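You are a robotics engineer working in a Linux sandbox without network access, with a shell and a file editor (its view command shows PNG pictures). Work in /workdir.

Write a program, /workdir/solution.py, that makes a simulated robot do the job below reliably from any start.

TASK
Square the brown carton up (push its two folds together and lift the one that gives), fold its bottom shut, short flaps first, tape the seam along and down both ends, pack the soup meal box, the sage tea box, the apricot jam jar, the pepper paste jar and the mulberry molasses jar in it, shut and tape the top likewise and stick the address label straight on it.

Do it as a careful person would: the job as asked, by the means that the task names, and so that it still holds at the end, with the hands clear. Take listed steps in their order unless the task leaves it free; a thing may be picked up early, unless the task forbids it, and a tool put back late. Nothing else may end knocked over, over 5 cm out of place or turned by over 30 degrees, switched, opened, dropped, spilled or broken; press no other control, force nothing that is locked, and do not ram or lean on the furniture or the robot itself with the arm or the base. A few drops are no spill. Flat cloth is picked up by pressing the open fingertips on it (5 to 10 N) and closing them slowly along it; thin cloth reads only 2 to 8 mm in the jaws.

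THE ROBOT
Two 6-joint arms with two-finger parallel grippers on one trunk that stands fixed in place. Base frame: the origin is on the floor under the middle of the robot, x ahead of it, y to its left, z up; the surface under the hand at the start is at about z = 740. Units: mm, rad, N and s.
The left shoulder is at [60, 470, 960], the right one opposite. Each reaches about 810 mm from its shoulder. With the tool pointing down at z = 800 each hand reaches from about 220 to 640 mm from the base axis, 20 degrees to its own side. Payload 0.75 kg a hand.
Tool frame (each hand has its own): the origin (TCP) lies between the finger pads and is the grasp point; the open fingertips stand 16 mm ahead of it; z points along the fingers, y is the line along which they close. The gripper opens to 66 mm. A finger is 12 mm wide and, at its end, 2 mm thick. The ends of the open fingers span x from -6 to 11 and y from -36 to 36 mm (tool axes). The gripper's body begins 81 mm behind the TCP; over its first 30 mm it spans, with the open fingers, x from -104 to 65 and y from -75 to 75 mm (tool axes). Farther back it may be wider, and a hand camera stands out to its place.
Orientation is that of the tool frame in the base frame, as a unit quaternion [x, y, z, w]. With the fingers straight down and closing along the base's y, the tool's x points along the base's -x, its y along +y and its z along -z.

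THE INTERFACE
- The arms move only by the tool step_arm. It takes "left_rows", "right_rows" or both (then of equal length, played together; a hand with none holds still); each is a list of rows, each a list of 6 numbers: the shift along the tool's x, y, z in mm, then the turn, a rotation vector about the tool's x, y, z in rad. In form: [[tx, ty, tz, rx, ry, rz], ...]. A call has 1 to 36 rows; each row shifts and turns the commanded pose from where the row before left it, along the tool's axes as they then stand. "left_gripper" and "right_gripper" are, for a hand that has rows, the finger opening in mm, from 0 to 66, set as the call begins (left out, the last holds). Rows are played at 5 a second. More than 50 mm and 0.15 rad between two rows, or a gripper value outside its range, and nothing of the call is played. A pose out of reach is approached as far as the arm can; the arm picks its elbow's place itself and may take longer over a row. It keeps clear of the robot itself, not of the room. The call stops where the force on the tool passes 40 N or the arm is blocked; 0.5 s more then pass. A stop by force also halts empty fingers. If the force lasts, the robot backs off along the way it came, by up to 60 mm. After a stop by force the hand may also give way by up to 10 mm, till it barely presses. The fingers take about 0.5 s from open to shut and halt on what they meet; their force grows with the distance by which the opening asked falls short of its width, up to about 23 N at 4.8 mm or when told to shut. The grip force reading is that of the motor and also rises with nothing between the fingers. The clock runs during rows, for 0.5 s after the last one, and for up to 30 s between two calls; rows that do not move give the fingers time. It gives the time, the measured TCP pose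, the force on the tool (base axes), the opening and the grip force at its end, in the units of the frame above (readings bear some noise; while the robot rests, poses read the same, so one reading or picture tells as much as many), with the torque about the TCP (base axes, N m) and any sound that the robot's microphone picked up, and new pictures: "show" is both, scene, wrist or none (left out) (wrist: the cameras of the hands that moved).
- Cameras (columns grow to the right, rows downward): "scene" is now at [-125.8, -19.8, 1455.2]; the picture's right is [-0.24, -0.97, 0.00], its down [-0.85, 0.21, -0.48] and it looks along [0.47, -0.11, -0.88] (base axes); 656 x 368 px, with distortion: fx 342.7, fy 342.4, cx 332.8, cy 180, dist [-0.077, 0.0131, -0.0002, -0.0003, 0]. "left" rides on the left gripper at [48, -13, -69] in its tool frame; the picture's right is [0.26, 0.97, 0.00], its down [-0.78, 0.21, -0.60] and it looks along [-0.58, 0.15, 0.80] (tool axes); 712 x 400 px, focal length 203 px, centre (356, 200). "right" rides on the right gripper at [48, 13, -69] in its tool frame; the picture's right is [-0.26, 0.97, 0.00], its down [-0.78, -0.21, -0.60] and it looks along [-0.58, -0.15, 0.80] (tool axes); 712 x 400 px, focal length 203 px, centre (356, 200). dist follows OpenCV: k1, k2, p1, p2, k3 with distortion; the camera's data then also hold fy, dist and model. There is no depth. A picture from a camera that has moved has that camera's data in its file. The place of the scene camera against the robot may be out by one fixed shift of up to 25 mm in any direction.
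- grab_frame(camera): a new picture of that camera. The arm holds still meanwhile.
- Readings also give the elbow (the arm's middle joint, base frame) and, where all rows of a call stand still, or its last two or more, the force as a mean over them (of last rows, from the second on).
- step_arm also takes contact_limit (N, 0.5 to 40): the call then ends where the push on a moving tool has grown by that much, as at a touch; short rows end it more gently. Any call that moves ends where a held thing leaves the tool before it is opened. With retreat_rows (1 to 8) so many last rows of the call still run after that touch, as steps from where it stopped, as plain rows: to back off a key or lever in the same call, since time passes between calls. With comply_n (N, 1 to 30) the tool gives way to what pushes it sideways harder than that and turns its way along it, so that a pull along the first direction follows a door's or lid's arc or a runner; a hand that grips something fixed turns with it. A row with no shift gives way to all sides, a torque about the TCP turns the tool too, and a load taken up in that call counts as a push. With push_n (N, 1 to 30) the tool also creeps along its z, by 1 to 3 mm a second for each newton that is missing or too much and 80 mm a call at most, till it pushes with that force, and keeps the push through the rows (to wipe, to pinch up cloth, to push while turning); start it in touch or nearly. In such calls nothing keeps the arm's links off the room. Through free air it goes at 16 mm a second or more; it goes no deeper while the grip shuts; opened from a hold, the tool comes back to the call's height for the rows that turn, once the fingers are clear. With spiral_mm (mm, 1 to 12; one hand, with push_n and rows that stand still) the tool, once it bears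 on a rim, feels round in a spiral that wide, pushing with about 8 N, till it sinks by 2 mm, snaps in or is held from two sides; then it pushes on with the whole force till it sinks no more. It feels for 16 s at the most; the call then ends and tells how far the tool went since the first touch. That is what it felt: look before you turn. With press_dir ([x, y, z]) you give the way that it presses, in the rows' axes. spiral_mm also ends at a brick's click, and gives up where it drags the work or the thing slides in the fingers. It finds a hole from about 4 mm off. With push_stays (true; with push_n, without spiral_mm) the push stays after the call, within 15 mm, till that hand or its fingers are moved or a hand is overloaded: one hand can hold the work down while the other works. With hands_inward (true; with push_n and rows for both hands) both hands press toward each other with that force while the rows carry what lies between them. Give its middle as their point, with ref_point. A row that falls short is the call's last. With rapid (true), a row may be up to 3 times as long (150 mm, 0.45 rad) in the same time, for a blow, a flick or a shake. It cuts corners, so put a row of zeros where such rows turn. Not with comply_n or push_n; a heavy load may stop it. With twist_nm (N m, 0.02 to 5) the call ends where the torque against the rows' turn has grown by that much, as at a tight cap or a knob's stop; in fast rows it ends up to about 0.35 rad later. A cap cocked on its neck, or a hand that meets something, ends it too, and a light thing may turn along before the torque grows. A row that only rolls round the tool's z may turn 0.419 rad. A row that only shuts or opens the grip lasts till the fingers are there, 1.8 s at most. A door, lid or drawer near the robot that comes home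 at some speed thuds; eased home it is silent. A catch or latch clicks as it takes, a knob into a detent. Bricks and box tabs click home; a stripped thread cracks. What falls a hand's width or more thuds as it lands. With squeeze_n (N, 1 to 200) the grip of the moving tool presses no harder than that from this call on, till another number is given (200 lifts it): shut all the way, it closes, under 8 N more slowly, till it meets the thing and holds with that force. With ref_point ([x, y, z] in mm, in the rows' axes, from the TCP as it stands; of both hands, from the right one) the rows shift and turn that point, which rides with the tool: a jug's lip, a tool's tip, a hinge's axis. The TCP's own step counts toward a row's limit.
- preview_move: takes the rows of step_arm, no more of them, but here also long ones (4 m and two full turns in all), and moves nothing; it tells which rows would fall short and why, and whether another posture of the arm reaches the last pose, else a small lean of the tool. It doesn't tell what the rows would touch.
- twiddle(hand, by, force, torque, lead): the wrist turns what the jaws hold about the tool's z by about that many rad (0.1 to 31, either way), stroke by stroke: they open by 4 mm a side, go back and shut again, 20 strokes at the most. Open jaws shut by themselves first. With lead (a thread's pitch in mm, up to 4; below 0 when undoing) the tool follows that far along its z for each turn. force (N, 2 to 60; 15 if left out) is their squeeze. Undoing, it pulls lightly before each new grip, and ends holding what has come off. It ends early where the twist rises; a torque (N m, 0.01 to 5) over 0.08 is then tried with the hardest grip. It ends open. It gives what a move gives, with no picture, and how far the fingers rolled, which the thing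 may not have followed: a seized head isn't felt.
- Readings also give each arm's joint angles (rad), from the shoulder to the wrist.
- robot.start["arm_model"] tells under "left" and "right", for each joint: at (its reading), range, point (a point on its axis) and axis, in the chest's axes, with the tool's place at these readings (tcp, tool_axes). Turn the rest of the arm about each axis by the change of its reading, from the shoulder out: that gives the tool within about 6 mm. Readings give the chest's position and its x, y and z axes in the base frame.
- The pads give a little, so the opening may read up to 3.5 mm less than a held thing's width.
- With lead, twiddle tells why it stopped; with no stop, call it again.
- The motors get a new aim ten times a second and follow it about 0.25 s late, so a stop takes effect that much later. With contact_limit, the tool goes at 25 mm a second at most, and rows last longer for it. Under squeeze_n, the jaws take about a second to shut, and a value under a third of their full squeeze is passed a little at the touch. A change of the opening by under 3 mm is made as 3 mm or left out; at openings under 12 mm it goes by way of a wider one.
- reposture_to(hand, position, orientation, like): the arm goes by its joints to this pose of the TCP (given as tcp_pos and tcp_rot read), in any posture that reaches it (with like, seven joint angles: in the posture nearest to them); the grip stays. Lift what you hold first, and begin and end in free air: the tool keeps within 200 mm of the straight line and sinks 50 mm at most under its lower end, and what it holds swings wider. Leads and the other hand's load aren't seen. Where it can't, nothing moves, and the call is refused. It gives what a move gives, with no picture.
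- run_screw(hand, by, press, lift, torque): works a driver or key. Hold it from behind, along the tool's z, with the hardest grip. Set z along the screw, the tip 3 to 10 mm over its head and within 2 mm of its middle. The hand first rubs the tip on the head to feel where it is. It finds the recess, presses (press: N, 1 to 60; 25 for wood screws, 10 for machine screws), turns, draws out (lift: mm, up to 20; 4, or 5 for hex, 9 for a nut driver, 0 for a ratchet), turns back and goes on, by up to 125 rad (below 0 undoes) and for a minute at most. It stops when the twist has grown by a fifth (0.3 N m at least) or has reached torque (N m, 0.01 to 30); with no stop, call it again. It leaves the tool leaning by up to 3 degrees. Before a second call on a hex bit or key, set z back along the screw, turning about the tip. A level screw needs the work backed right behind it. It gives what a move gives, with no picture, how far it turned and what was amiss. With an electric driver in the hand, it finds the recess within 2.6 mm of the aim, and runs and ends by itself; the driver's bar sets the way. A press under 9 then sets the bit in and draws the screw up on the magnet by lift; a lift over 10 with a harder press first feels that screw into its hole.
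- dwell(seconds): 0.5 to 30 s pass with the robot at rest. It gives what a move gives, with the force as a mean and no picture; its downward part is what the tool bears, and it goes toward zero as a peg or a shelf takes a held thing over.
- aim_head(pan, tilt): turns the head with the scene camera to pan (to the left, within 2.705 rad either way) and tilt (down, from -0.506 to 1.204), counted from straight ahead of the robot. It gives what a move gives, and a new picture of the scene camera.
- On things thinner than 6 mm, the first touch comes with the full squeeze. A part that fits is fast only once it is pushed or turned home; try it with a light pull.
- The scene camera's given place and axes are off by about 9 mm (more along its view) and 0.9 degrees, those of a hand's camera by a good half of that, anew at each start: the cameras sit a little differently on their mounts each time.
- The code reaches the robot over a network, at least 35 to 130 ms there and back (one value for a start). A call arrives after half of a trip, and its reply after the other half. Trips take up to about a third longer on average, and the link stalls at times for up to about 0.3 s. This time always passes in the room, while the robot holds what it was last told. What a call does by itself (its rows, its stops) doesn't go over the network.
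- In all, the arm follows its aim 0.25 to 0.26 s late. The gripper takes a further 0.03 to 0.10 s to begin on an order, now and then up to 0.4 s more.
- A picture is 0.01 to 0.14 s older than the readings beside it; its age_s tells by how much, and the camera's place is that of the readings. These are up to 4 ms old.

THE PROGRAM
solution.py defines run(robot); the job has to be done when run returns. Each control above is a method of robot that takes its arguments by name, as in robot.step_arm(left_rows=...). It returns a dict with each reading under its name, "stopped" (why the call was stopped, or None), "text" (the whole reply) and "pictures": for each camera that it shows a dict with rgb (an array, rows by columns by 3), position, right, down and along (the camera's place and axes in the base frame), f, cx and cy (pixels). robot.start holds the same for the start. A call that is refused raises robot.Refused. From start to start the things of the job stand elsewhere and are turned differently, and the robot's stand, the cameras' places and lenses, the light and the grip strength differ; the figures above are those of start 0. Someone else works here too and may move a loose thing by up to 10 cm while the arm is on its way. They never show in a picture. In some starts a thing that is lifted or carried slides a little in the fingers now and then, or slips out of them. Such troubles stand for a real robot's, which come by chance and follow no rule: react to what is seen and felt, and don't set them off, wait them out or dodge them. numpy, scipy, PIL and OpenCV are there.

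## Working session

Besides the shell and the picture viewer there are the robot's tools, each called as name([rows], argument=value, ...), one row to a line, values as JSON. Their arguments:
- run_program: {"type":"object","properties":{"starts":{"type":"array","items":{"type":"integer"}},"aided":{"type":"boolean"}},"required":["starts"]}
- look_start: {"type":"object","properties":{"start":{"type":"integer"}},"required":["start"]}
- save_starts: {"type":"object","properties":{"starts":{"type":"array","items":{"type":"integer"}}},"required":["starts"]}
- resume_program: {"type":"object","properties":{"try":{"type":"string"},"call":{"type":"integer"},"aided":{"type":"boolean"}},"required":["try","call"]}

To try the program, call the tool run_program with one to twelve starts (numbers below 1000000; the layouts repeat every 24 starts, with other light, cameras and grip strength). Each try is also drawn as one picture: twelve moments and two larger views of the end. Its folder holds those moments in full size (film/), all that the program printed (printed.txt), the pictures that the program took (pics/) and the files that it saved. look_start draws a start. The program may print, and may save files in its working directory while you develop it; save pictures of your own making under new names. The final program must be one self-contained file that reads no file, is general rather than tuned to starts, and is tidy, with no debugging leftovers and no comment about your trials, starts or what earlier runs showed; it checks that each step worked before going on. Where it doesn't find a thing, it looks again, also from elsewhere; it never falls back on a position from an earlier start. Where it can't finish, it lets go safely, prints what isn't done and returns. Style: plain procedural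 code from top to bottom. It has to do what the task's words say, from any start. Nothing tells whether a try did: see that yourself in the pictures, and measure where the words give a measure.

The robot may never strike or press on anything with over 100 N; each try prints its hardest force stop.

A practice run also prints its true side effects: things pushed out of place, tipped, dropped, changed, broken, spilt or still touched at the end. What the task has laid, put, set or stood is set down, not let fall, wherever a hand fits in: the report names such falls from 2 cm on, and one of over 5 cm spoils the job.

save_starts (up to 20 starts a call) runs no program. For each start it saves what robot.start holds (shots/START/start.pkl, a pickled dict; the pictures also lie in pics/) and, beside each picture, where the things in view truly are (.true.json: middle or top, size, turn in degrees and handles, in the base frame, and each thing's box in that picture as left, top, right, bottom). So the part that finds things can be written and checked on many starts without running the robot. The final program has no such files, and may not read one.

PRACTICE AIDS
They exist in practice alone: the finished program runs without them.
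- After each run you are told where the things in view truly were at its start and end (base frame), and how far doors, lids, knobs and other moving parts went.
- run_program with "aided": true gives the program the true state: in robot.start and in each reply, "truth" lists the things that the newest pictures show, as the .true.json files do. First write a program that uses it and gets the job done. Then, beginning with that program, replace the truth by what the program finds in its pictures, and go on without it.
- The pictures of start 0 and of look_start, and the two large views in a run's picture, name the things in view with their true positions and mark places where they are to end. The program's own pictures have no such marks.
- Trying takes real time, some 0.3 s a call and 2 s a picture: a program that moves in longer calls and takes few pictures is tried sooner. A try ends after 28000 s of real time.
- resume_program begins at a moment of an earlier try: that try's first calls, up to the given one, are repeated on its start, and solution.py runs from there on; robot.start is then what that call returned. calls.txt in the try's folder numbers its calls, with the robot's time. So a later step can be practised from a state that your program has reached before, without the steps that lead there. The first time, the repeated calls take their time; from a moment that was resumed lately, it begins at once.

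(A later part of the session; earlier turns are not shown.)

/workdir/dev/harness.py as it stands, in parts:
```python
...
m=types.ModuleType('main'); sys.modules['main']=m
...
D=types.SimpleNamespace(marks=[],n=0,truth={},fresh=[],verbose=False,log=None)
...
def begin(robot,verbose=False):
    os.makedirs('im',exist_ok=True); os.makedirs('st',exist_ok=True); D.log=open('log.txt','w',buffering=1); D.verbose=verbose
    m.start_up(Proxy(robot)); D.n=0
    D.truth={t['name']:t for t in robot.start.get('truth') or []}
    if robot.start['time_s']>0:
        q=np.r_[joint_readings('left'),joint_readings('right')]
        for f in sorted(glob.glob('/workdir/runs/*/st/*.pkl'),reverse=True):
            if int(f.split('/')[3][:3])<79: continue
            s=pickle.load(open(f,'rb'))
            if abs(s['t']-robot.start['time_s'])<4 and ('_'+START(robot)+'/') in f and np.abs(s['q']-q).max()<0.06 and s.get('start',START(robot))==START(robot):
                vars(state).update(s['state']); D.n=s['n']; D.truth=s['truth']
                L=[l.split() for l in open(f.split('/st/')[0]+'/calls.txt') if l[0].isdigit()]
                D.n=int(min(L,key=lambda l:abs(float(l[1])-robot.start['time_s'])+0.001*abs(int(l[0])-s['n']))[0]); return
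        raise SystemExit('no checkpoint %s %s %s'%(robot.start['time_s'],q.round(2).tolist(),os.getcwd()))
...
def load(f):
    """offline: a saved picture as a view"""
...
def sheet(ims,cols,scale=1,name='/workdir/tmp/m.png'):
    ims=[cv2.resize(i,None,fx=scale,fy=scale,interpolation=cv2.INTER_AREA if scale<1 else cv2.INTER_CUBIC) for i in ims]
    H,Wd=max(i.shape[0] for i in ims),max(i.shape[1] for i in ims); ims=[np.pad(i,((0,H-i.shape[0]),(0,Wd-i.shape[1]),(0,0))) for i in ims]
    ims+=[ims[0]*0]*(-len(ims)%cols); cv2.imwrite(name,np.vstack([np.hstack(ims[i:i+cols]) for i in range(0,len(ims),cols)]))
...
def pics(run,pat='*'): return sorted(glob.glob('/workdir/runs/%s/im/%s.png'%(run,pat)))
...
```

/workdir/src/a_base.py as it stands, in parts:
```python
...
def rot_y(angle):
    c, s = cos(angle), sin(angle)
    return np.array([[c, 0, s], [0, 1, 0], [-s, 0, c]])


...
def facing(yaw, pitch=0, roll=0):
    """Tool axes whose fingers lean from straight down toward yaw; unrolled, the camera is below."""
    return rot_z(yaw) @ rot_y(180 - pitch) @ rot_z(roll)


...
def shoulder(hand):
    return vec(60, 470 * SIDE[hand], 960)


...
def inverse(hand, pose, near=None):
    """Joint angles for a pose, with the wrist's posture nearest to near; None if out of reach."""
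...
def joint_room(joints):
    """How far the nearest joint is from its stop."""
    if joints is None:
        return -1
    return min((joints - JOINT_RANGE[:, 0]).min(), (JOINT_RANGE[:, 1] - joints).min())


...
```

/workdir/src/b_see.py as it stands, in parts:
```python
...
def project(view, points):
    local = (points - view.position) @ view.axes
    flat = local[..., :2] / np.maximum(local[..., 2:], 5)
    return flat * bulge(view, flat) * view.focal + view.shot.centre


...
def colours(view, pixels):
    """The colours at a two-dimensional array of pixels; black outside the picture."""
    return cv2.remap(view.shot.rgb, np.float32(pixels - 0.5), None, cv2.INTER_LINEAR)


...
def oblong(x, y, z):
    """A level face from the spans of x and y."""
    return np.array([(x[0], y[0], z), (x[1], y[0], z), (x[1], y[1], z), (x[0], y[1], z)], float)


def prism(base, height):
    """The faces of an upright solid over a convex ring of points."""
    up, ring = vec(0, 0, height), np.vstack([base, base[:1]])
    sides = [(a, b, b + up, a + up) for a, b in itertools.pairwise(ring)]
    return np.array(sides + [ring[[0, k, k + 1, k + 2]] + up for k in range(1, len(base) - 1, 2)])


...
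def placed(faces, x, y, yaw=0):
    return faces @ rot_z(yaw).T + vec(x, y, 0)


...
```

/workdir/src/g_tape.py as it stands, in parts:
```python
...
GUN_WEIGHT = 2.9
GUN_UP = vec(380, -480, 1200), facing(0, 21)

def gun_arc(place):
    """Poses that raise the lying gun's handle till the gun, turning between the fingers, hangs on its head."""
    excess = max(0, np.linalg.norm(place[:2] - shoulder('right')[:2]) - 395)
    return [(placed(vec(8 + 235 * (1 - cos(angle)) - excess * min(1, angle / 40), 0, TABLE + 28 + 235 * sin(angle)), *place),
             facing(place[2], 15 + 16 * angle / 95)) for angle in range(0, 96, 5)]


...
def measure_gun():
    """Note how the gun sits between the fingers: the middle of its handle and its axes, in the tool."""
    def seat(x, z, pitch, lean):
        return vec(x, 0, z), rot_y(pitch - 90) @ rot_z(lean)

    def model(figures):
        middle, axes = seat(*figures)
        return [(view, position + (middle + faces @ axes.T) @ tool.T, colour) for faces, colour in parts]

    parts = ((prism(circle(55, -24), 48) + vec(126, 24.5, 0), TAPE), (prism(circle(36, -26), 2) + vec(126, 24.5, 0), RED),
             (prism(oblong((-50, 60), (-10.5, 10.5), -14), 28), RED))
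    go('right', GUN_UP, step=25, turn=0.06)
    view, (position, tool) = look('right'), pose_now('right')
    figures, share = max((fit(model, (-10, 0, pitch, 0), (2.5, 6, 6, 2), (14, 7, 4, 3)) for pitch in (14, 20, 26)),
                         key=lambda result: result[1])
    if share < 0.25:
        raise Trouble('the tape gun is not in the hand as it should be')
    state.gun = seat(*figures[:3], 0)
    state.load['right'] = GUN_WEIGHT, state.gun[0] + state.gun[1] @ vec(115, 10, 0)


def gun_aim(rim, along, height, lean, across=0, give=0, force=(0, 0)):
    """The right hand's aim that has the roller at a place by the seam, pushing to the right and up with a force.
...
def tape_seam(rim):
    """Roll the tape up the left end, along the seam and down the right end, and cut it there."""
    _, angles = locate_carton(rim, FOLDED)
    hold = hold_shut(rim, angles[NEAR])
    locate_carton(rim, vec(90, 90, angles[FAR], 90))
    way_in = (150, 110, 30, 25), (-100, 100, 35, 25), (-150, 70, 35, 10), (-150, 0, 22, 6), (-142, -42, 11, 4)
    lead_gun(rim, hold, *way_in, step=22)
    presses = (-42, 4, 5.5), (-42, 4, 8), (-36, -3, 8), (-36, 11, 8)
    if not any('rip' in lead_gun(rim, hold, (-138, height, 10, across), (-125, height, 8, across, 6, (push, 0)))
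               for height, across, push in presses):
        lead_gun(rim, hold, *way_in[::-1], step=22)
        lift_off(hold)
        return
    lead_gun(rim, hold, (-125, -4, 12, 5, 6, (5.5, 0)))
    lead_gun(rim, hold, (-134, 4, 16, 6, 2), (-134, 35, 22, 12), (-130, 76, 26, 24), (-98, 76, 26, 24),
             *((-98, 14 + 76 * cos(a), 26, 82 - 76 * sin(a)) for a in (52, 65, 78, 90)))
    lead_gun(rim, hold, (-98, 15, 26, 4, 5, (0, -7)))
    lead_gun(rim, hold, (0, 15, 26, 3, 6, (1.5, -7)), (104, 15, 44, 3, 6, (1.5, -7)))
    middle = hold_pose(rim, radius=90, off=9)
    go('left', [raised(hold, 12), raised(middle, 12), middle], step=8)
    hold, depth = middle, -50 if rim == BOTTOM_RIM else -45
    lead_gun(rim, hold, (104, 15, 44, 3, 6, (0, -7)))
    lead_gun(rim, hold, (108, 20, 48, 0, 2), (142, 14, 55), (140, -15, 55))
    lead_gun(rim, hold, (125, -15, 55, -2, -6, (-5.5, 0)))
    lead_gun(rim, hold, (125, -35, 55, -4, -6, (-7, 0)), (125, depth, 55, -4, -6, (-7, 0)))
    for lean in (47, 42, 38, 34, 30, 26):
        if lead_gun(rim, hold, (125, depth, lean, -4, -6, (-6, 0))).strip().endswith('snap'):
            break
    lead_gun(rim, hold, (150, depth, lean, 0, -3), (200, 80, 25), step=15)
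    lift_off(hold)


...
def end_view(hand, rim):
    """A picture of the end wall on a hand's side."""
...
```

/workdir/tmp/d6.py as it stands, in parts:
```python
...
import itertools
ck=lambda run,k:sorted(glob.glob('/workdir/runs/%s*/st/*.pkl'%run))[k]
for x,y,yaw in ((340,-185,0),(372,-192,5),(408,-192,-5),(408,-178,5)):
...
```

View /workdir/tmp/m.png

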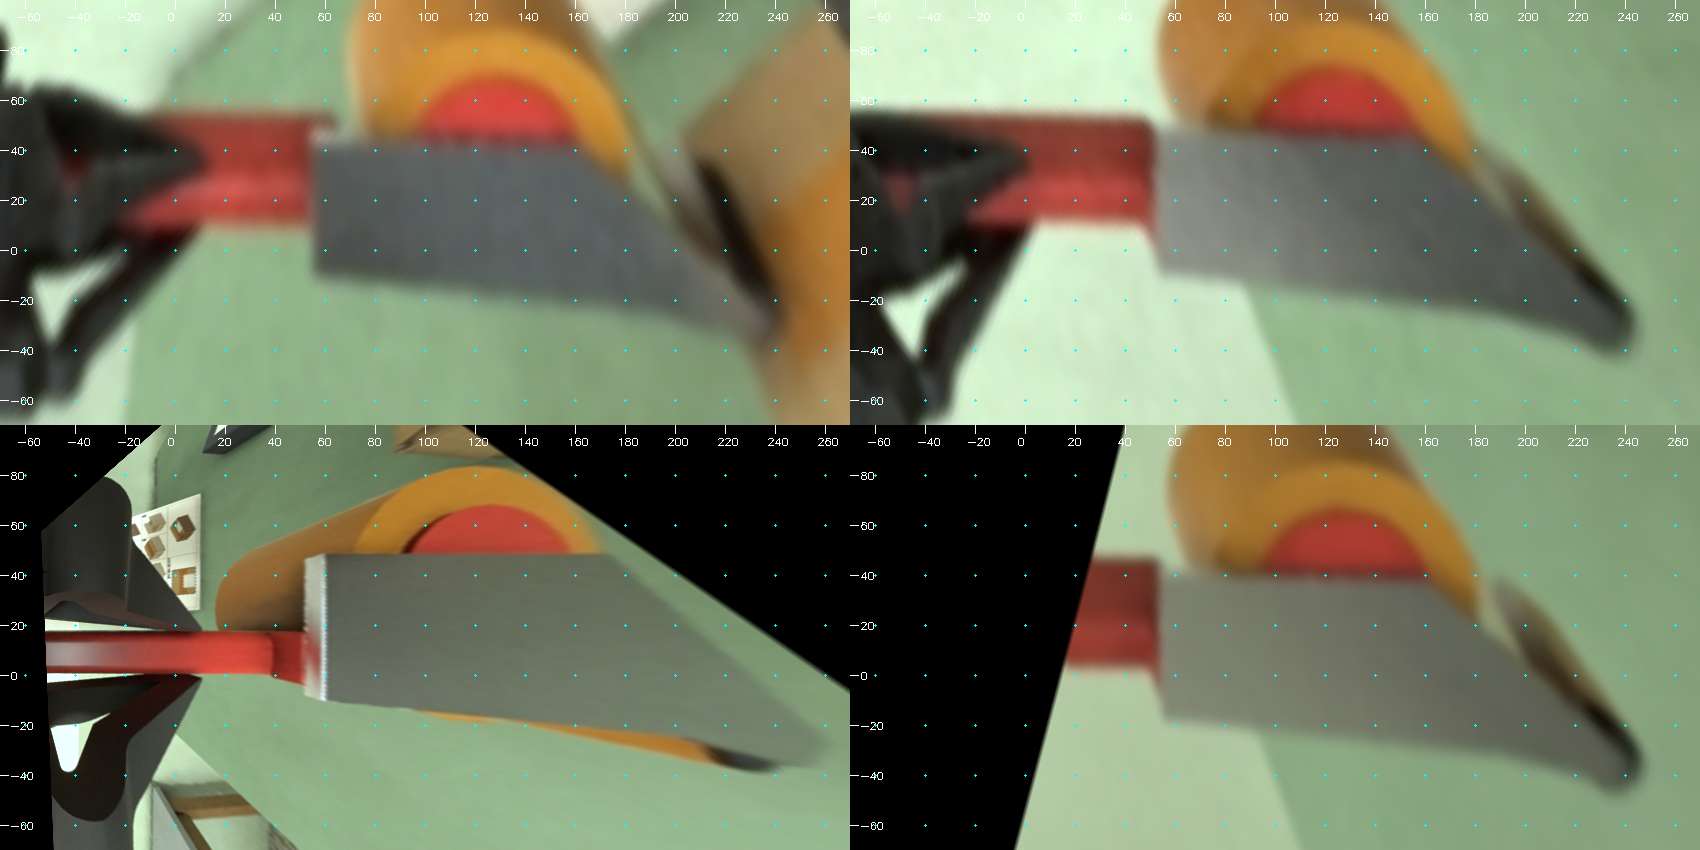

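```bash
cd /workdir; cat > tmp/g3.py <<'E'
import sys; sys.path.insert(0,'/workdir/dev')
from harness import *
D.log=open('/dev/null','w')
v=load(pics('134*','221r')[0])
m.pressing=lambda h,p,*a:p
st=[(150,110,30,25),(-100,100,35,25),(-150,70,35,10),(-150,0,22,6),(-142,-42,11,4),(-125,-42,8,0,6),(-125,-4,12,5,6),(-134,4,16,6,2),(-134,35,22,12),(-130,76,26,24),(-98,76,26,24),(-98,14+76*cos(52),26,22),(-98,15,26,4,5),(0,15,26,3,6),(104,15,44,3,6),(142,14,55),(125,-50,55,-4,-6),(125,-50,26,-4,-6),(200,80,25)]
for c in ((410,-180),(401,-185),(345,-200)):
  for pitch in (12,16,20):
    state.carton=vec(*c,0); state.gun=vec(-9,0,5),rot_y(pitch-90)
    P=[gun_aim(917,*s) for s in st]
    print(c,pitch,[int(np.linalg.norm(p[0]-HAND*p[1][:,2]-shoulder('right'))) for p in P], min(round(joint_room(inverse('right',p)),2) for p in P if inverse('right',p) is not None))
E
python3 tmp/g3.py; grep -h "carton \[" runs/133_start*/log.txt | awk '{print $2,$3,$4,$5}' | uniq | head -50 | tr '\n' ';'
```

```text
(410, -180) 12 [561, 563, 550, 569, 596, 614, 619, 600, 587, 601, 587, 575, 544, 509, 444, 428, 381, 419, 536] 0.29
(410, -180) 16 [550, 554, 541, 560, 588, 606, 610, 591, 579, 591, 578, 566, 535, 499, 433, 416, 368, 407, 525] 0.38
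(410, -180) 20 [539, 544, 532, 552, 579, 597, 602, 582, 569, 582, 568, 556, 526, 488, 421, 403, 355, 395, 514] 0.36
(401, -185) 12 [556, 556, 543, 562, 589, 606, 611, 592, 580, 594, 580, 568, 537, 502, 439, 424, 377, 413, 531] 0.29
(401, -185) 16 [545, 547, 534, 553, 580, 598, 603, 584, 571, 585, 571, 559, 528, 492, 428, 412, 364, 401, 521] 0.29
(401, -185) 20 [534, 537, 525, 544, 572, 590, 594, 575, 562, 575, 562, 549, 519, 482, 416, 400, 351, 389, 510] 0.43
(345, -200) 12 [528, 522, 508, 526, 553, 571, 577, 558, 546, 559, 546, 533, 502, 467, 407, 396, 345, 377, 505] 0.26
(345, -200) 16 [518, 514, 500, 518, 545, 564, 569, 550, 538, 551, 538, 525, 493, 458, 397, 384, 333, 366, 496] 0.34
(345, -200) 20 [508, 505, 492, 510, 537, 556, 562, 542, 529, 543, 529, 516, 485, 449, 385, 373, 321, 355, 485] 0.42
[ 336. -167. 3.];[ 346. -181. -1.];[ 347. -184. -1.];[ 349. -186. -1.];[ 351. -180. -1.];[ 350. -179. -1.];[ 349. -179. -0.];[ 352. -172. -0.];[ 351. -171. -1.];[ 351. -172. -0.];[ 354. -167. 0.];[ 362. -172. -1.];[ 380. -187. 1.];[ 387. -185. 2.];[ 388. -187. 2.];[ 394. -144. 14.];[ 396. -146. 14.];[ 409. -124. 20.];[ 400. -121. 19.];[ 398. -123. 22.];[ 410. -126. 18.];[ 329. -170. 4.];[ 350. -190. 1.];[ 354. -189. 2.];[ 357. -191. 1.];[ 360. -195. 1.];[ 362. -198. 0.];[ 364. -201. 0.];[ 366. -204. -0.];[ 369. -207. -0.];[ 332. -217. 4.];[ 351. -195. 0.];[ 356. -200. 0.];[ 359. -203. 0.];[ 360. -201. 1.];[ 359. -200. 0.];[ 360. -201. 1.];[ 362. -198. 1.];[ 361. -197. 1.];[ 362. -199. 1.];[ 363. -195. 1.];[ 386. -191. -1.];[349. -22. 0.] skew;[346. -20. 2.] skew;[348. -20. 1.] skew;[ 351. -181. 0.];[ 351. -181. -0.];[ 352. -182. -0.];[ 357. -186. -0.];[ 354. -185. 1.];
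```

```bash
cd /workdir; python3 - <<'E'
s=open('src/g_tape.py').read()
s=s.replace("GUN_UP = vec(380, -480, 1200), facing(0, 21)","GUN_UP = vec(380, -480, 1200), facing(0, 17)")
s=s.replace("15 + 16 * angle / 95","15 + 9 * angle / 95")
s=s.replace("(prism(oblong((-50, 60), (-10.5, 10.5), -14), 28), RED))","(prism(oblong((-57.5, 56), (-9.6, 9.6), -14), 28), RED))")
s=s.replace("for pitch in (14, 20, 26))","for pitch in (11, 17, 23))")
s=s.replace("""(-150, 0, 22, 6), (-142, -42, 11, 4)""","""(-150, 0, 22, 2), (-142, -42, 11, -2)""")
s=s.replace("presses = (-42, 4, 5.5), (-42, 4, 8), (-36, -3, 8), (-36, 11, 8)","presses = (-42, -2, 5.5), (-42, -2, 8), (-36, -9, 8), (-36, 5, 8)")
s=s.replace("(-125, -4, 12, 5, 6, (5.5, 0))","(-125, -4, 12, -1, 6, (5.5, 0))")
s=s.replace("(-134, 4, 16, 6, 2), (-134, 35, 22, 12), (-130, 76, 26, 24), (-98, 76, 26, 24),","(-134, 4, 16, 0, 2), (-134, 35, 22, 8), (-130, 76, 26, 20), (-98, 76, 26, 20),")
s=s.replace("82 - 76 * sin(a)","77 - 76 * sin(a)")
s=s.replace("(-98, 15, 26, 4, 5, (0, -7))","(-98, 15, 26, -1, 5, (0, -7))")
s=s.replace("(0, 15, 26, 3, 6, (1.5, -7)), (104, 15, 44, 3, 6, (1.5, -7))","(0, 15, 26, -2, 6, (1.5, -7)), (104, 15, 44, -4, 6, (1.5, -7))")
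s=s.replace("(104, 15, 44, 3, 6, (0, -7))","(104, 15, 44, -4, 6, (0, -7))")
s=s.replace("(108, 20, 48, 0, 2), (142, 14, 55), (140, -15, 55)","(108, 20, 48, -6, 2), (142, 14, 55, -8), (140, -15, 55, -8)")
s=s.replace("(125, -15, 55, -2, -6","(125, -15, 55, -10, -6").replace("55, -4, -6","55, -12, -6").replace("lean, -4, -6","lean, -12, -6").replace("(150, depth, lean, 0, -3)","(150, depth, lean, -8, -3)")
open('src/g_tape.py','w').write(s)
E
sed -n '/^def tape_seam/,/^def put_gun/p' src/g_tape.py
```

```text
def tape_seam(rim):
    """Roll the tape up the left end, along the seam and down the right end, and cut it there."""
    _, angles = locate_carton(rim, FOLDED)
    hold = hold_shut(rim, angles[NEAR])
    locate_carton(rim, vec(90, 90, angles[FAR], 90))
    way_in = (150, 110, 30, 25), (-100, 100, 35, 25), (-150, 70, 35, 10), (-150, 0, 22, 2), (-142, -42, 11, -2)
    lead_gun(rim, hold, *way_in, step=22)
    presses = (-42, -2, 5.5), (-42, -2, 8), (-36, -9, 8), (-36, 5, 8)
    if not any('rip' in lead_gun(rim, hold, (-138, height, 10, across), (-125, height, 8, across, 6, (push, 0)))
               for height, across, push in presses):
        lead_gun(rim, hold, *way_in[::-1], step=22)
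        lift_off(hold)
        return
    lead_gun(rim, hold, (-125, -4, 12, -1, 6, (5.5, 0)))
    lead_gun(rim, hold, (-134, 4, 16, 0, 2), (-134, 35, 22, 8), (-130, 76, 26, 20), (-98, 76, 26, 20),
             *((-98, 14 + 76 * cos(a), 26, 77 - 76 * sin(a)) for a in (52, 65, 78, 90)))
    lead_gun(rim, hold, (-98, 15, 26, -1, 5, (0, -7)))
    lead_gun(rim, hold, (0, 15, 26, -2, 6, (1.5, -7)), (104, 15, 44, -4, 6, (1.5, -7)))
    middle = hold_pose(rim, radius=90, off=9)
    go('left', [raised(hold, 12), raised(middle, 12), middle], step=8)
    hold, depth = middle, -50 if rim == BOTTOM_RIM else -45
    lead_gun(rim, hold, (104, 15, 44, -4, 6, (0, -7)))
    lead_gun(rim, hold, (108, 20, 48, -6, 2), (142, 14, 55, -8), (140, -15, 55, -8))
    lead_gun(rim, hold, (125, -15, 55, -10, -6, (-5.5, 0)))
    lead_gun(rim, hold, (125, -35, 55, -12, -6, (-7, 0)), (125, depth, 55, -12, -6, (-7, 0)))
    for lean in (47, 42, 38, 34, 30, 26):
        if lead_gun(rim, hold, (125, depth, lean, -12, -6, (-6, 0))).strip().endswith('snap'):
            break
    lead_gun(rim, hold, (150, depth, lean, -8, -3), (200, 80, 25), step=15)
    lift_off(hold)


def put_gun_back():
```

resume_program(try="133_start1", call=208, aided=true)

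```text
start 1: the program ran to its end; ended at 565 s after 96 calls; force stops 0; side effects: none; picture: runs/137_start1/film.png
truly, at the start (base frame, mm): brown carton middle [395.0, -125.0, 742.0], turned -90.0 degrees; soup meal box middle [389.0, 46.0, 754.0], turned 100.0 degrees; brown carton inside top [350.0, -125.0, 818.0], turned -90.0 degrees; sage tea box middle [405.0, 160.0, 753.0], turned -90.0 degrees; apricot jam jar middle [375.0, 254.0, 770.0], turned 74.0 degrees; pepper paste jar middle [564.0, -27.0, 770.0], turned -94.0 degrees; mulberry molasses jar middle [284.0, 251.0, 770.0], turned -175.0 degrees; address label middle [520.0, 85.0, 815.0], turned -90.0 degrees; brown carton left wall middle [395.0, -90.0, 748.0], turned to 2.0 degrees (shut 90.0, open 0.0); brown carton left bottom flap middle [310.0, -90.0, 748.0], turned to 0.0 degrees (shut 90.0, open 0.0); brown carton left top flap middle [480.0, -90.0, 748.0], turned to 0.0 degrees (shut 90.0, open 0.0); brown carton front bottom flap middle [306.0, -125.0, 742.0], turned to 0.0 degrees (shut 90.0, open 0.0); brown carton front top flap middle [484.0, -125.0, 742.0], turned to 0.0 degrees (shut 90.0, open 0.0); brown carton back wall middle [395.0, -275.0, 751.0], turned to 178.0 degrees (shut 90.0, open 0.0); brown carton back bottom flap middle [306.0, -275.0, 751.0], turned to 0.0 degrees (shut 90.0, open 0.0); brown carton back top flap middle [484.0, -275.0, 751.0], turned to 0.0 degrees (shut 90.0, open 0.0)
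truly, at the end (base frame, mm): brown carton middle [278.0, -178.0, 866.0], turned -93.0 degrees; soup meal box middle [588.0, 432.0, 754.0], turned 91.0 degrees; brown carton inside top [355.0, -182.0, 911.0], turned -93.0 degrees; sage tea box middle [486.0, 433.0, 753.0], turned -90.0 degrees; apricot jam jar middle [375.0, 254.0, 770.0], turned 74.0 degrees; pepper paste jar middle [389.0, 435.0, 770.0], turned -124.0 degrees; mulberry molasses jar middle [284.0, 251.0, 770.0], turned -175.0 degrees; address label middle [520.0, 85.0, 815.0], turned -90.0 degrees; brown carton right wall middle [349.0, -294.0, 866.0], turned to 89.4 degrees (shut 90.0, open 0.0); brown carton right bottom flap middle [352.0, -256.0, 913.0], turned to 90.0 degrees (shut 90.0, open 0.0); red tape gun middle [419.0, -507.0, 769.0], turned 9.0 degrees; brown carton front bottom flap middle [316.0, -180.0, 917.0], turned to 90.3 degrees (shut 90.0, open 0.0); brown carton right top flap middle [349.0, -294.0, 782.0], turned to 0.0 degrees (shut 90.0, open 0.0); brown carton back bottom flap middle [394.0, -185.0, 917.0], turned to 90.3 degrees (shut 90.0, open 0.0)
truly, parts that move: brown carton left wall turns from 90 (shut) to 0 (open) degrees: 2 at the start, 2 to 89.4 on the way, 89.4 at the end; brown carton left bottom flap turns from 90 (shut) to 0 (open) degrees: 0 at the start, 0 to 90 on the way, 90 at the end; brown carton left top flap turns from 90 (shut) to 0 (open) degrees: 0 at the start, 0 to 0 on the way, -0 at the end; brown carton front bottom flap turns from 90 (shut) to 0 (open) degrees: 0 at the start, 0 to 90.3 on the way, 90.3 at the end; brown carton front top flap turns from 90 (shut) to 0 (open) degrees: 0 at the start, -1.5 to 0 on the way, -0.8 at the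 end; brown carton back wall turns from 90 (shut) to 0 (open) degrees: 178 at the start, 90.6 to 178 on the way, 90.6 at the end; brown carton back bottom flap turns from 90 (shut) to 0 (open) degrees: 0 at the start, 0 to 90.3 on the way, 90.3 at the end; brown carton back top flap turns from 90 (shut) to 0 (open) degrees: 0 at the start, 0 to 1.8 on the way, 0.5 at the end
#230  u-140 z-43 x-3 (thinks -5) lean10 tilt-0 give0 pitch20 bB51
#234 rip u-121 z-46 x2 (thinks -1) lean7 tilt1 give-6 pitch20 bB51
#238 rip u-121 z-8 x3 (thinks -1) lean11 tilt0 give-6 pitch20 bB51 bT1
#243  u-99 z18 x8 (thinks 4) lean26 tilt1 give0 pitch20 bB88
#247 rip u-96 z16 x3 (thinks -2) lean25 tilt0 give-3 pitch20 bB90
#252 rip, rip u102 z15 x6 (thinks -5) lean45 tilt1 give-6 pitch19 bB90
#257  u100 z15 x7 (thinks -6) lean45 tilt1 give-7 pitch18 bB90
#261  u142 z-22 x3 (thinks -8) lean53 tilt0 give1 pitch19 bB90
#265 rip u128 z-17 x9 (thinks -6) lean55 tilt2 give6 pitch18 bB90
#269 rip u128 z-52 x5 (thinks -9) lean55 tilt2 give6 pitch18 bB90
#273  u130 z-50 x5 (thinks -10) lean46 tilt2 give7 pitch18 bB90
#277 snap u130 z-49 x3 (thinks -9) lean41 tilt2 give7 pitch19 bB90
#281  u228 z71 x12 (thinks -0) lean19 tilt1 give6 pitch18 bB90
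True
gun 221 probe 303
```

resume_program(try="133_start2", call=203, aided=true)

```text
start 2: the program ran to its end; ended at 491 s after 55 calls; force stops 0; side effects: none; picture: runs/138_start2/film.png
truly, at the start (base frame, mm): brown carton middle [462.0, -178.0, 742.0], turned -61.0 degrees; soup meal box middle [467.0, 75.0, 754.0], turned 82.0 degrees; brown carton inside top [423.0, -200.0, 818.0], turned -61.0 degrees; sage tea box middle [364.0, 56.0, 753.0], turned 161.0 degrees; apricot jam jar middle [447.0, 167.0, 770.0], turned -81.0 degrees; pepper paste jar middle [564.0, 270.0, 770.0], turned 8.0 degrees; mulberry molasses jar middle [408.0, 289.0, 770.0], turned -156.0 degrees; address label middle [646.0, 110.0, 815.0], turned -62.0 degrees; brown carton left bottom flap middle [371.0, -189.0, 748.0], turned to 0.0 degrees (shut 90.0, open 0.0); brown carton front bottom flap middle [385.0, -221.0, 742.0], turned to 0.0 degrees (shut 90.0, open 0.0); brown carton left wall middle [445.0, -147.0, 748.0], turned to 2.0 degrees (shut 90.0, open 0.0); brown carton left top flap middle [519.0, -106.0, 748.0], turned to 0.0 degrees (shut 90.0, open 0.0); brown carton front top flap middle [540.0, -135.0, 742.0], turned to 0.0 degrees (shut 90.0, open 0.0); brown carton back bottom flap middle [458.0, -352.0, 751.0], turned to 0.0 degrees (shut 90.0, open 0.0); brown carton back wall middle [535.0, -309.0, 751.0], turned to 178.0 degrees (shut 90.0, open 0.0); label feeder middle [669.0, 122.0, 777.0], turned -62.0 degrees
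truly, at the end (base frame, mm): brown carton middle [324.0, -187.0, 866.0], turned -90.0 degrees; soup meal box middle [487.0, 430.0, 754.0], turned 90.0 degrees; sage tea box middle [385.0, 431.0, 753.0], turned -89.0 degrees; apricot jam jar middle [585.0, 431.0, 770.0], turned -35.0 degrees; pepper paste jar middle [564.0, 270.0, 770.0], turned 8.0 degrees; mulberry molasses jar middle [408.0, 289.0, 770.0], turned -156.0 degrees; address label middle [646.0, 110.0, 815.0], turned -62.0 degrees; brown carton right wall middle [401.0, -299.0, 866.0], turned to 89.6 degrees (shut 90.0, open 0.0); brown carton right bottom flap middle [401.0, -261.0, 915.0], turned to 87.3 degrees (shut 90.0, open 0.0); brown carton front bottom flap middle [354.0, -187.0, 941.0], turned to 52.1 degrees (shut 90.0, open 0.0); brown carton right top flap middle [401.0, -299.0, 782.0], turned to 0.0 degrees (shut 90.0, open 0.0); brown carton back bottom flap middle [447.0, -187.0, 941.0], turned to 51.7 degrees (shut 90.0, open 0.0)
truly, parts that move: brown carton left bottom flap turns from 90 (shut) to 0 (open) degrees: 0 at the start, 0 to 90 on the way, 87.3 at the end; brown carton front bottom flap turns from 90 (shut) to 0 (open) degrees: 0 at the start, 0 to 90.3 on the way, 52.1 at the end; brown carton left wall turns from 90 (shut) to 0 (open) degrees: 2 at the start, 2 to 89.7 on the way, 89.6 at the end; brown carton left top flap turns from 90 (shut) to 0 (open) degrees: 0 at the start, 0 to 0 on the way, 0 at the end; brown carton front top flap turns from 90 (shut) to 0 (open) degrees: 0 at the start, -2 to 0 on the way, -1.3 at the end; brown carton back bottom flap turns from 90 (shut) to 0 (open) degrees: 0 at the start, 0 to 52.2 on the way, 51.7 at the end; brown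 carton back wall turns from 90 (shut) to 0 (open) degrees: 178 at the start, 90.3 to 178 on the way, 90.4 at the end; brown carton right wall turns from 90 (shut) to 0 (open) degrees: 88.9 at the start, 88.9 to 89.7 on the way, 89.6 at the end
#226  u-139 z-50 x-6 (thinks -5) lean9 tilt-0 give2 pitch18 bB51
#230  u-124 z-52 x-0 (thinks -0) lean8 tilt1 give-6 pitch18 bB51
#234  u-124 z-54 x7 (thinks 4) lean8 tilt1 give-7 pitch18 bB51
#238  u-123 z-51 x-4 (thinks -3) lean8 tilt1 give-6 pitch18 bB51
#242  u-124 z-54 x12 (thinks 13) lean8 tilt1 give-7 pitch19 bB51
#246  u139 z93 x27 (thinks 24) lean29 tilt-0 give1 pitch18 bB51
False
gun 217 probe 258
```

resume_program(try="133_start5", call=259, aided=true)

```text
start 5: the program ran to its end; ended at 647 s after 96 calls; force stops 0; side effects: none; picture: runs/139_start5/film.png
truly, at the start (base frame, mm): brown carton middle [517.0, -196.0, 742.0], turned -84.0 degrees; soup meal box middle [491.0, 46.0, 754.0], turned 113.0 degrees; brown carton inside top [472.0, -200.0, 818.0], turned -84.0 degrees; sage tea box middle [484.0, 156.0, 753.0], turned 14.0 degrees; apricot jam jar middle [357.0, -8.0, 770.0], turned -111.0 degrees; pepper paste jar middle [350.0, 102.0, 770.0], turned -80.0 degrees; mulberry molasses jar middle [326.0, 181.0, 770.0], turned 20.0 degrees; address label middle [595.0, 32.0, 815.0], turned -95.0 degrees; brown carton left bottom flap middle [429.0, -169.0, 748.0], turned to 0.0 degrees (shut 90.0, open 0.0); brown carton front bottom flap middle [428.0, -205.0, 742.0], turned to 0.0 degrees (shut 90.0, open 0.0); brown carton left wall middle [513.0, -161.0, 748.0], turned to 2.0 degrees (shut 90.0, open 0.0); brown carton back bottom flap middle [443.0, -354.0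, 751.0], turned to 0.0 degrees (shut 90.0, open 0.0); brown carton left top flap middle [598.0, -152.0, 748.0], turned to 0.0 degrees (shut 90.0, open 0.0); brown carton back wall middle [532.0, -345.0, 751.0], turned to 178.0 degrees (shut 90.0, open 0.0); label feeder middle [621.0, 30.0, 777.0], turned -95.0 degrees; brown carton front top flap middle [605.0, -187.0, 742.0], turned to 0.0 degrees (shut 90.0, open 0.0)
truly, at the end (base frame, mm): brown carton middle [277.0, -198.0, 866.0], turned -89.0 degrees; soup meal box middle [323.0, 389.0, 754.0], turned 150.0 degrees; brown carton inside top [354.0, -197.0, 911.0], turned -89.0 degrees; sage tea box middle [583.0, 300.0, 753.0], turned -180.0 degrees; apricot jam jar middle [585.0, 389.0, 770.0], turned -50.0 degrees; pepper paste jar middle [504.0, 389.0, 770.0], turned -20.0 degrees; mulberry molasses jar middle [422.0, 389.0, 770.0], turned 65.0 degrees; address label middle [595.0, 32.0, 815.0], turned -95.0 degrees; brown carton right wall middle [356.0, -310.0, 866.0], turned to 89.3 degrees (shut 90.0, open 0.0); brown carton right bottom flap middle [356.0, -272.0, 913.0], turned to 90.0 degrees (shut 90.0, open 0.0); brown carton front bottom flap middle [316.0, -198.0, 917.0], turned to 90.3 degrees (shut 90.0, open 0.0); brown carton right top flap middle [356.0, -310.0, 782.0], turned to -0.0 degrees (shut 90.0, open 0.0); red tape gun middle [470.0, -556.0, 769.0], turned 10.0 degrees; brown carton back bottom flap middle [393.0, -198.0, 917.0], turned to 90.3 degrees (shut 90.0, open 0.0)
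truly, parts that move: brown carton left bottom flap turns from 90 (shut) to 0 (open) degrees: 0 at the start, 0 to 90 on the way, 90 at the end; brown carton front bottom flap turns from 90 (shut) to 0 (open) degrees: 0 at the start, 0 to 90.3 on the way, 90.3 at the end; brown carton left wall turns from 90 (shut) to 0 (open) degrees: 2 at the start, 2 to 89.4 on the way, 89.3 at the end; brown carton back bottom flap turns from 90 (shut) to 0 (open) degrees: 0 at the start, 0 to 90.3 on the way, 90.3 at the end; brown carton left top flap turns from 90 (shut) to 0 (open) degrees: 0 at the start, 0 to 0 on the way, 0 at the end; brown carton back wall turns from 90 (shut) to 0 (open) degrees: 178 at the start, 90.6 to 178 on the way, 90.7 at the end; brown carton front top flap turns from 90 (shut) to 0 (open) degrees: 0 at the start, -1.9 to 0 on the way, -0.6 at the end; brown carton right wall turns from 90 (shut) to 0 (open) degrees: 88.8 at the start, 88.8 to 89.4 on the way, 89.3 at the end
#281  u-136 z-41 x2 (thinks -1) lean10 tilt-0 give0 pitch14 bB51
#285 rip u-122 z-44 x5 (thinks 1) lean8 tilt0 give-6 pitch14 bB51
#289 rip u-123 z-3 x3 (thinks -1) lean12 tilt0 give-7 pitch14 bB51
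#294  u-97 z18 x11 (thinks 5) lean26 tilt1 give-0 pitch14 bB88
#298 rip u-92 z16 x7 (thinks -1) lean25 tilt0 give-3 pitch13 bB90
#303 rip u107 z15 x3 (thinks -8) lean45 tilt1 give-7 pitch13 bB90
#308  u107 z15 x3 (thinks -7) lean45 tilt1 give-6 pitch13 bB90
#312  u151 z-24 x-1 (thinks -9) lean53 tilt0 give2 pitch13 bB90
#316 rip u131 z-18 x5 (thinks -8) lean54 tilt2 give7 pitch12 bB90
#320 rip u130 z-55 x2 (thinks -12) lean54 tilt2 give7 pitch12 bB90
#324  u130 z-52 x2 (thinks -12) lean46 tilt2 give7 pitch12 bB90
#328 snap u131 z-51 x4 (thinks -11) lean41 tilt2 give7 pitch12 bB90
#332  u231 z71 x12 (thinks -2) lean19 tilt2 give6 pitch12 bB90
True
gun 272 probe 354
```

```bash
cd /workdir; cat > tmp/g4.py <<'E'
import sys; sys.path.insert(0,'/workdir/dev')
from harness import *
D.log=open('/dev/null','w')
ims=[]
for run in sys.argv[1:]:
  d=glob.glob('/workdir/runs/%s*'%run)[0]
  for n in re.findall(r'#(\d+) end_view.look',open(d+'/log.txt').read()):
    f=glob.glob(d+'/im/%03d?.png'%int(n))
    if not f: continue
    f=f[0]; s=1 if f[-5]=='l' else -1
    st=[pickle.load(open(g,'rb')) for g in sorted(glob.glob(d+'/st/*.pkl'))]; st=[x for x in st if x['n']>=int(n)][0]
    v=load(f); c=st['state']['carton']; rim=917 if int(n)<400 else 841
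    xs,zs=np.arange(-90,90,0.6),np.arange(15,-90,-0.6)
    P=np.stack(np.meshgrid(xs,zs),-1); P=placed(np.stack([P[...,0],0*P[...,0]+114*s,rim+P[...,1]],-1),*c)
    im=np.uint8(np.clip(colours(v,project(v,P)),0,255))[:,:,::-1].copy()
    for z in range(0,-90,-10): cv2.line(im,(0,int((15-z)/.6)),(20,int((15-z)/.6)),(255,255,255)); cv2.putText(im,str(z),(22,int((15-z)/.6)+4),0,0.35,(255,255,255))
    cv2.putText(im,run+' '+f[-8:-4],(200,12),0,0.35,(255,255,255)); ims.append(im)
sheet(ims,4,1.3)
E
python3 tmp/g4.py 137 139 135 130_start3 133_start5
```

```text
(no output)
```

View /workdir/tmp/m.png

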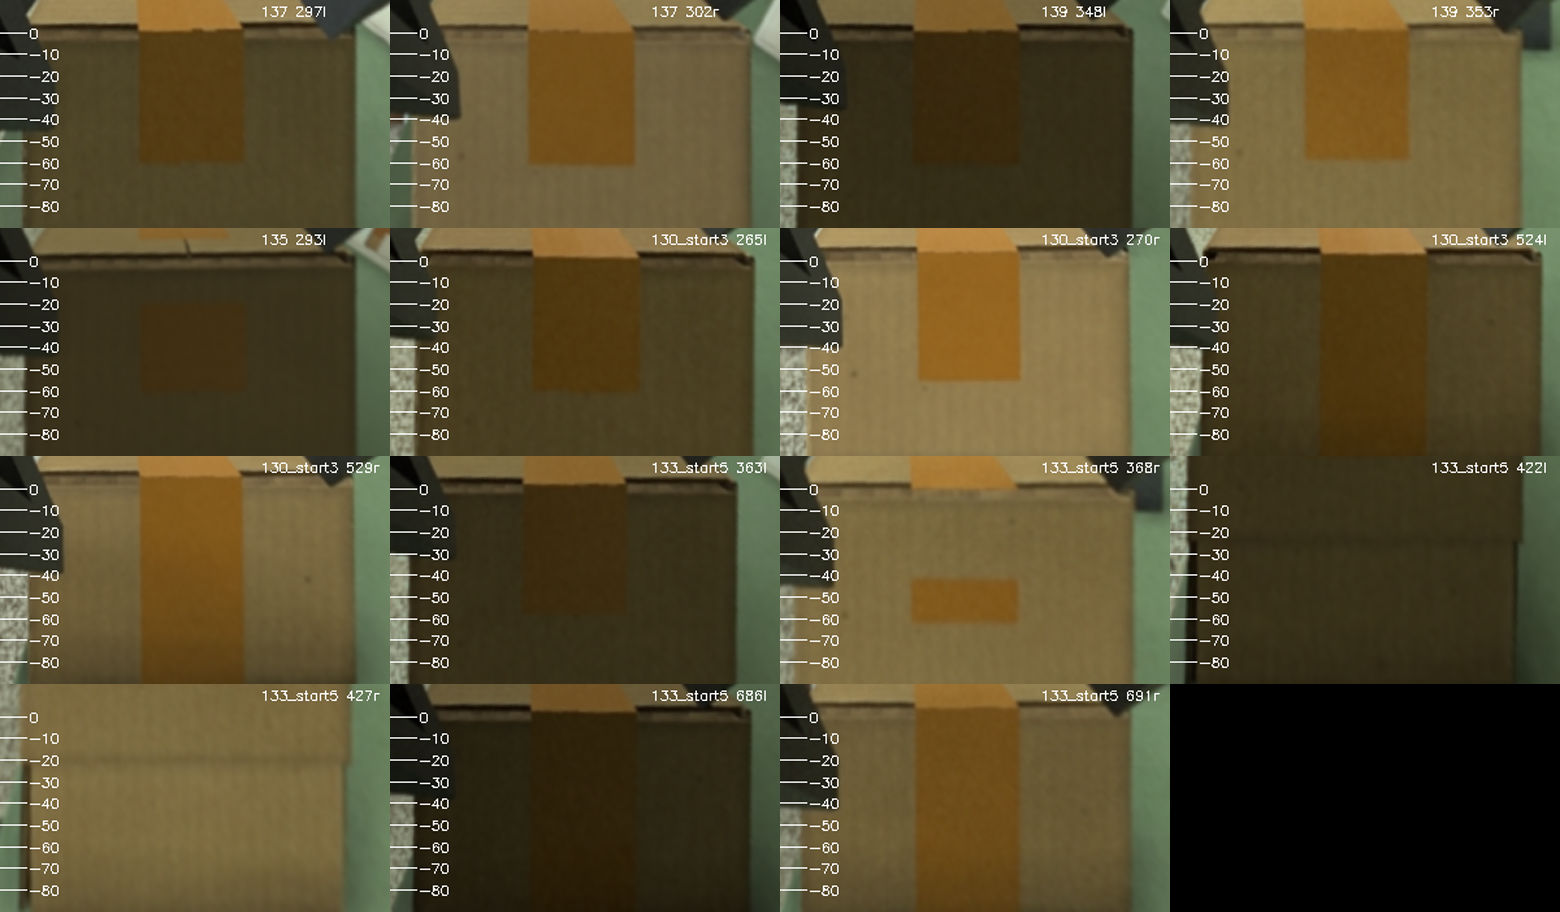

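```bash
cd /workdir; ./lg 138 gun | head -30; ls runs/138*/film; python3 -c "
import sys; sys.path.insert(0,'dev')
from harness import *
ims=[cv2.imread(pics(r+'*','%dr'%n)[0])[:200,220:500] for r,n in (('138',228),('138',232),('138',236),('138',240),('137',232),('137',236),('139',283),('139',287))]
sheet(ims,4,1.6)
"
```

```text
== gun: call 217 => C[317, -184, 866] y-89 t90 bB52 fB52 rB87
 share 0.91
 carton [389. -187. 2.] skew -1 [54. 88. 53. 88.] cerr ?
#221 hold_shut l[299 -153 965] F[-2 12 0] w40 lag [0 0 0]
#222 hold_shut l[319 -153 936] F[1 -5 26] w40 lag [6 -14 58] => C[320, -187, 866] y-89 t90 bB51 fB90 lB90 rB90
 share 0.89
 carton [392. -190. 2.] skew -0 [90. 90. 54. 90.] cerr [-5.1 -3.5 0.7]
#224 lead_gun l[320 -152 935] F[0 -4 26] w40 r[385 -79 1127] F[-6 -8 -10] w22
#225 lead_gun l[320 -152 935] F[1 -3 26] w40 r[383 -58 1106] F[-7 -10 -9] w22 lag [0 0 -1] [7 -13 57] => C[320, -187, 866] y-89 t90 bB51 fB90 lB90 rB90
#226 u-139 z-50 x-6 (thinks -5) lean9 tilt-0 give2 pitch18 bB51
#227 look => C[320, -187, 866] y-89 t90 bB51 fB90 lB90 rB90
#229 <genexpr>.lead_gun l[320 -152 935] F[-3 1 25] w40 r[387 -65 1105] F[-7 -6 -12] w23 lag [-8 12 1] [0 -17 59] => C[321, -187, 866] y-89 t90 bB51 fB90 fT-1 lB90 rB90
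#230 u-124 z-52 x-0 (thinks -0) lean8 tilt1 give-6 pitch18 bB51
#231 look => C[321, -187, 866] y-89 t90 bB51 fB90 fT-1 lB90 rB90
#233 <genexpr>.lead_gun l[320 -152 935] F[-2 0 26] w40 r[391 -68 1105] F[-6 -2 -12] w23 lag [-9 16 1] [-3 -20 61] => C[321, -187, 866] y-89 t90 bB51 fB90 fT-1 lB90 rB90
#234 u-124 z-54 x7 (thinks 4) lean8 tilt1 give-7 pitch18 bB51
#235 look => C[321, -187, 866] y-89 t90 bB51 fB90 fT-2 lB90 rB90
#237 <genexpr>.lead_gun l[320 -151 934] F[-3 0 26] w40 r[384 -68 1111] F[-7 -4 -12] w23 lag [-9 15 1] [-3 -19 60] => C[322, -187, 866] y-89 t90 bB51 fB90 fT-2 lB90 rB90
#238 u-123 z-51 x-4 (thinks -3) lean8 tilt1 give-6 pitch18 bB51
#239 look => C[322, -187, 866] y-89 t90 bB51 fB90 fT-2 lB90 rB90
#241 <genexpr>.lead_gun l[320 -153 935] F[-2 1 27] w40 r[399 -69 1110] F[-6 -1 -10] w23 lag [-8 15 0] [-3 -20 60] => C[321, -187, 866] y-89 t90 bB51 fB90 fT-1 lB90 rB90
#242 u-124 z-54 x12 (thinks 13) lean8 tilt1 give-7 pitch19 bB51
#243 look => C[321, -187, 866] y-89 t90 bB51 fB90 fT-1 lB90 rB90
#245 lead_gun l[318 -154 936] F[0 8 19] w40 r[420 -424 1242] F[-6 2 -11] w22 lag [-1 1 -1] [6 -15 58] => C[321, -187, 866] y-89 t90 bB51 fB90 fT-1 lB90 rB90
#246 u139 z93 x27 (thinks 24) lean29 tilt-0 give1 pitch18 bB51
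#247 look => C[321, -187, 866] y-89 t90 bB51 fB90 fT-1 lB90 rB90
#249 lift_off l[275 -121 1003] F[3 -10 0] w40 lag [-1 0 0]
#251 put_gun_back r[679 -496 1031] F[-12 1 -9] w22 lag [0 0 -6]
#252 put_gun_back r[435 -539 821] F[1 0 1] w22
#253 put_gun_back r[428 -540 768] F[-2 0 6] w22 lag [0 -1 0]
00_392s.png
01_392s.png
02_422s.png
03_432s.png
04_441s.png
05_444s.png
06_453s.png
07_457s.png
08_465s.png
09_491s.png
10_491s.png
11_491s.png
```

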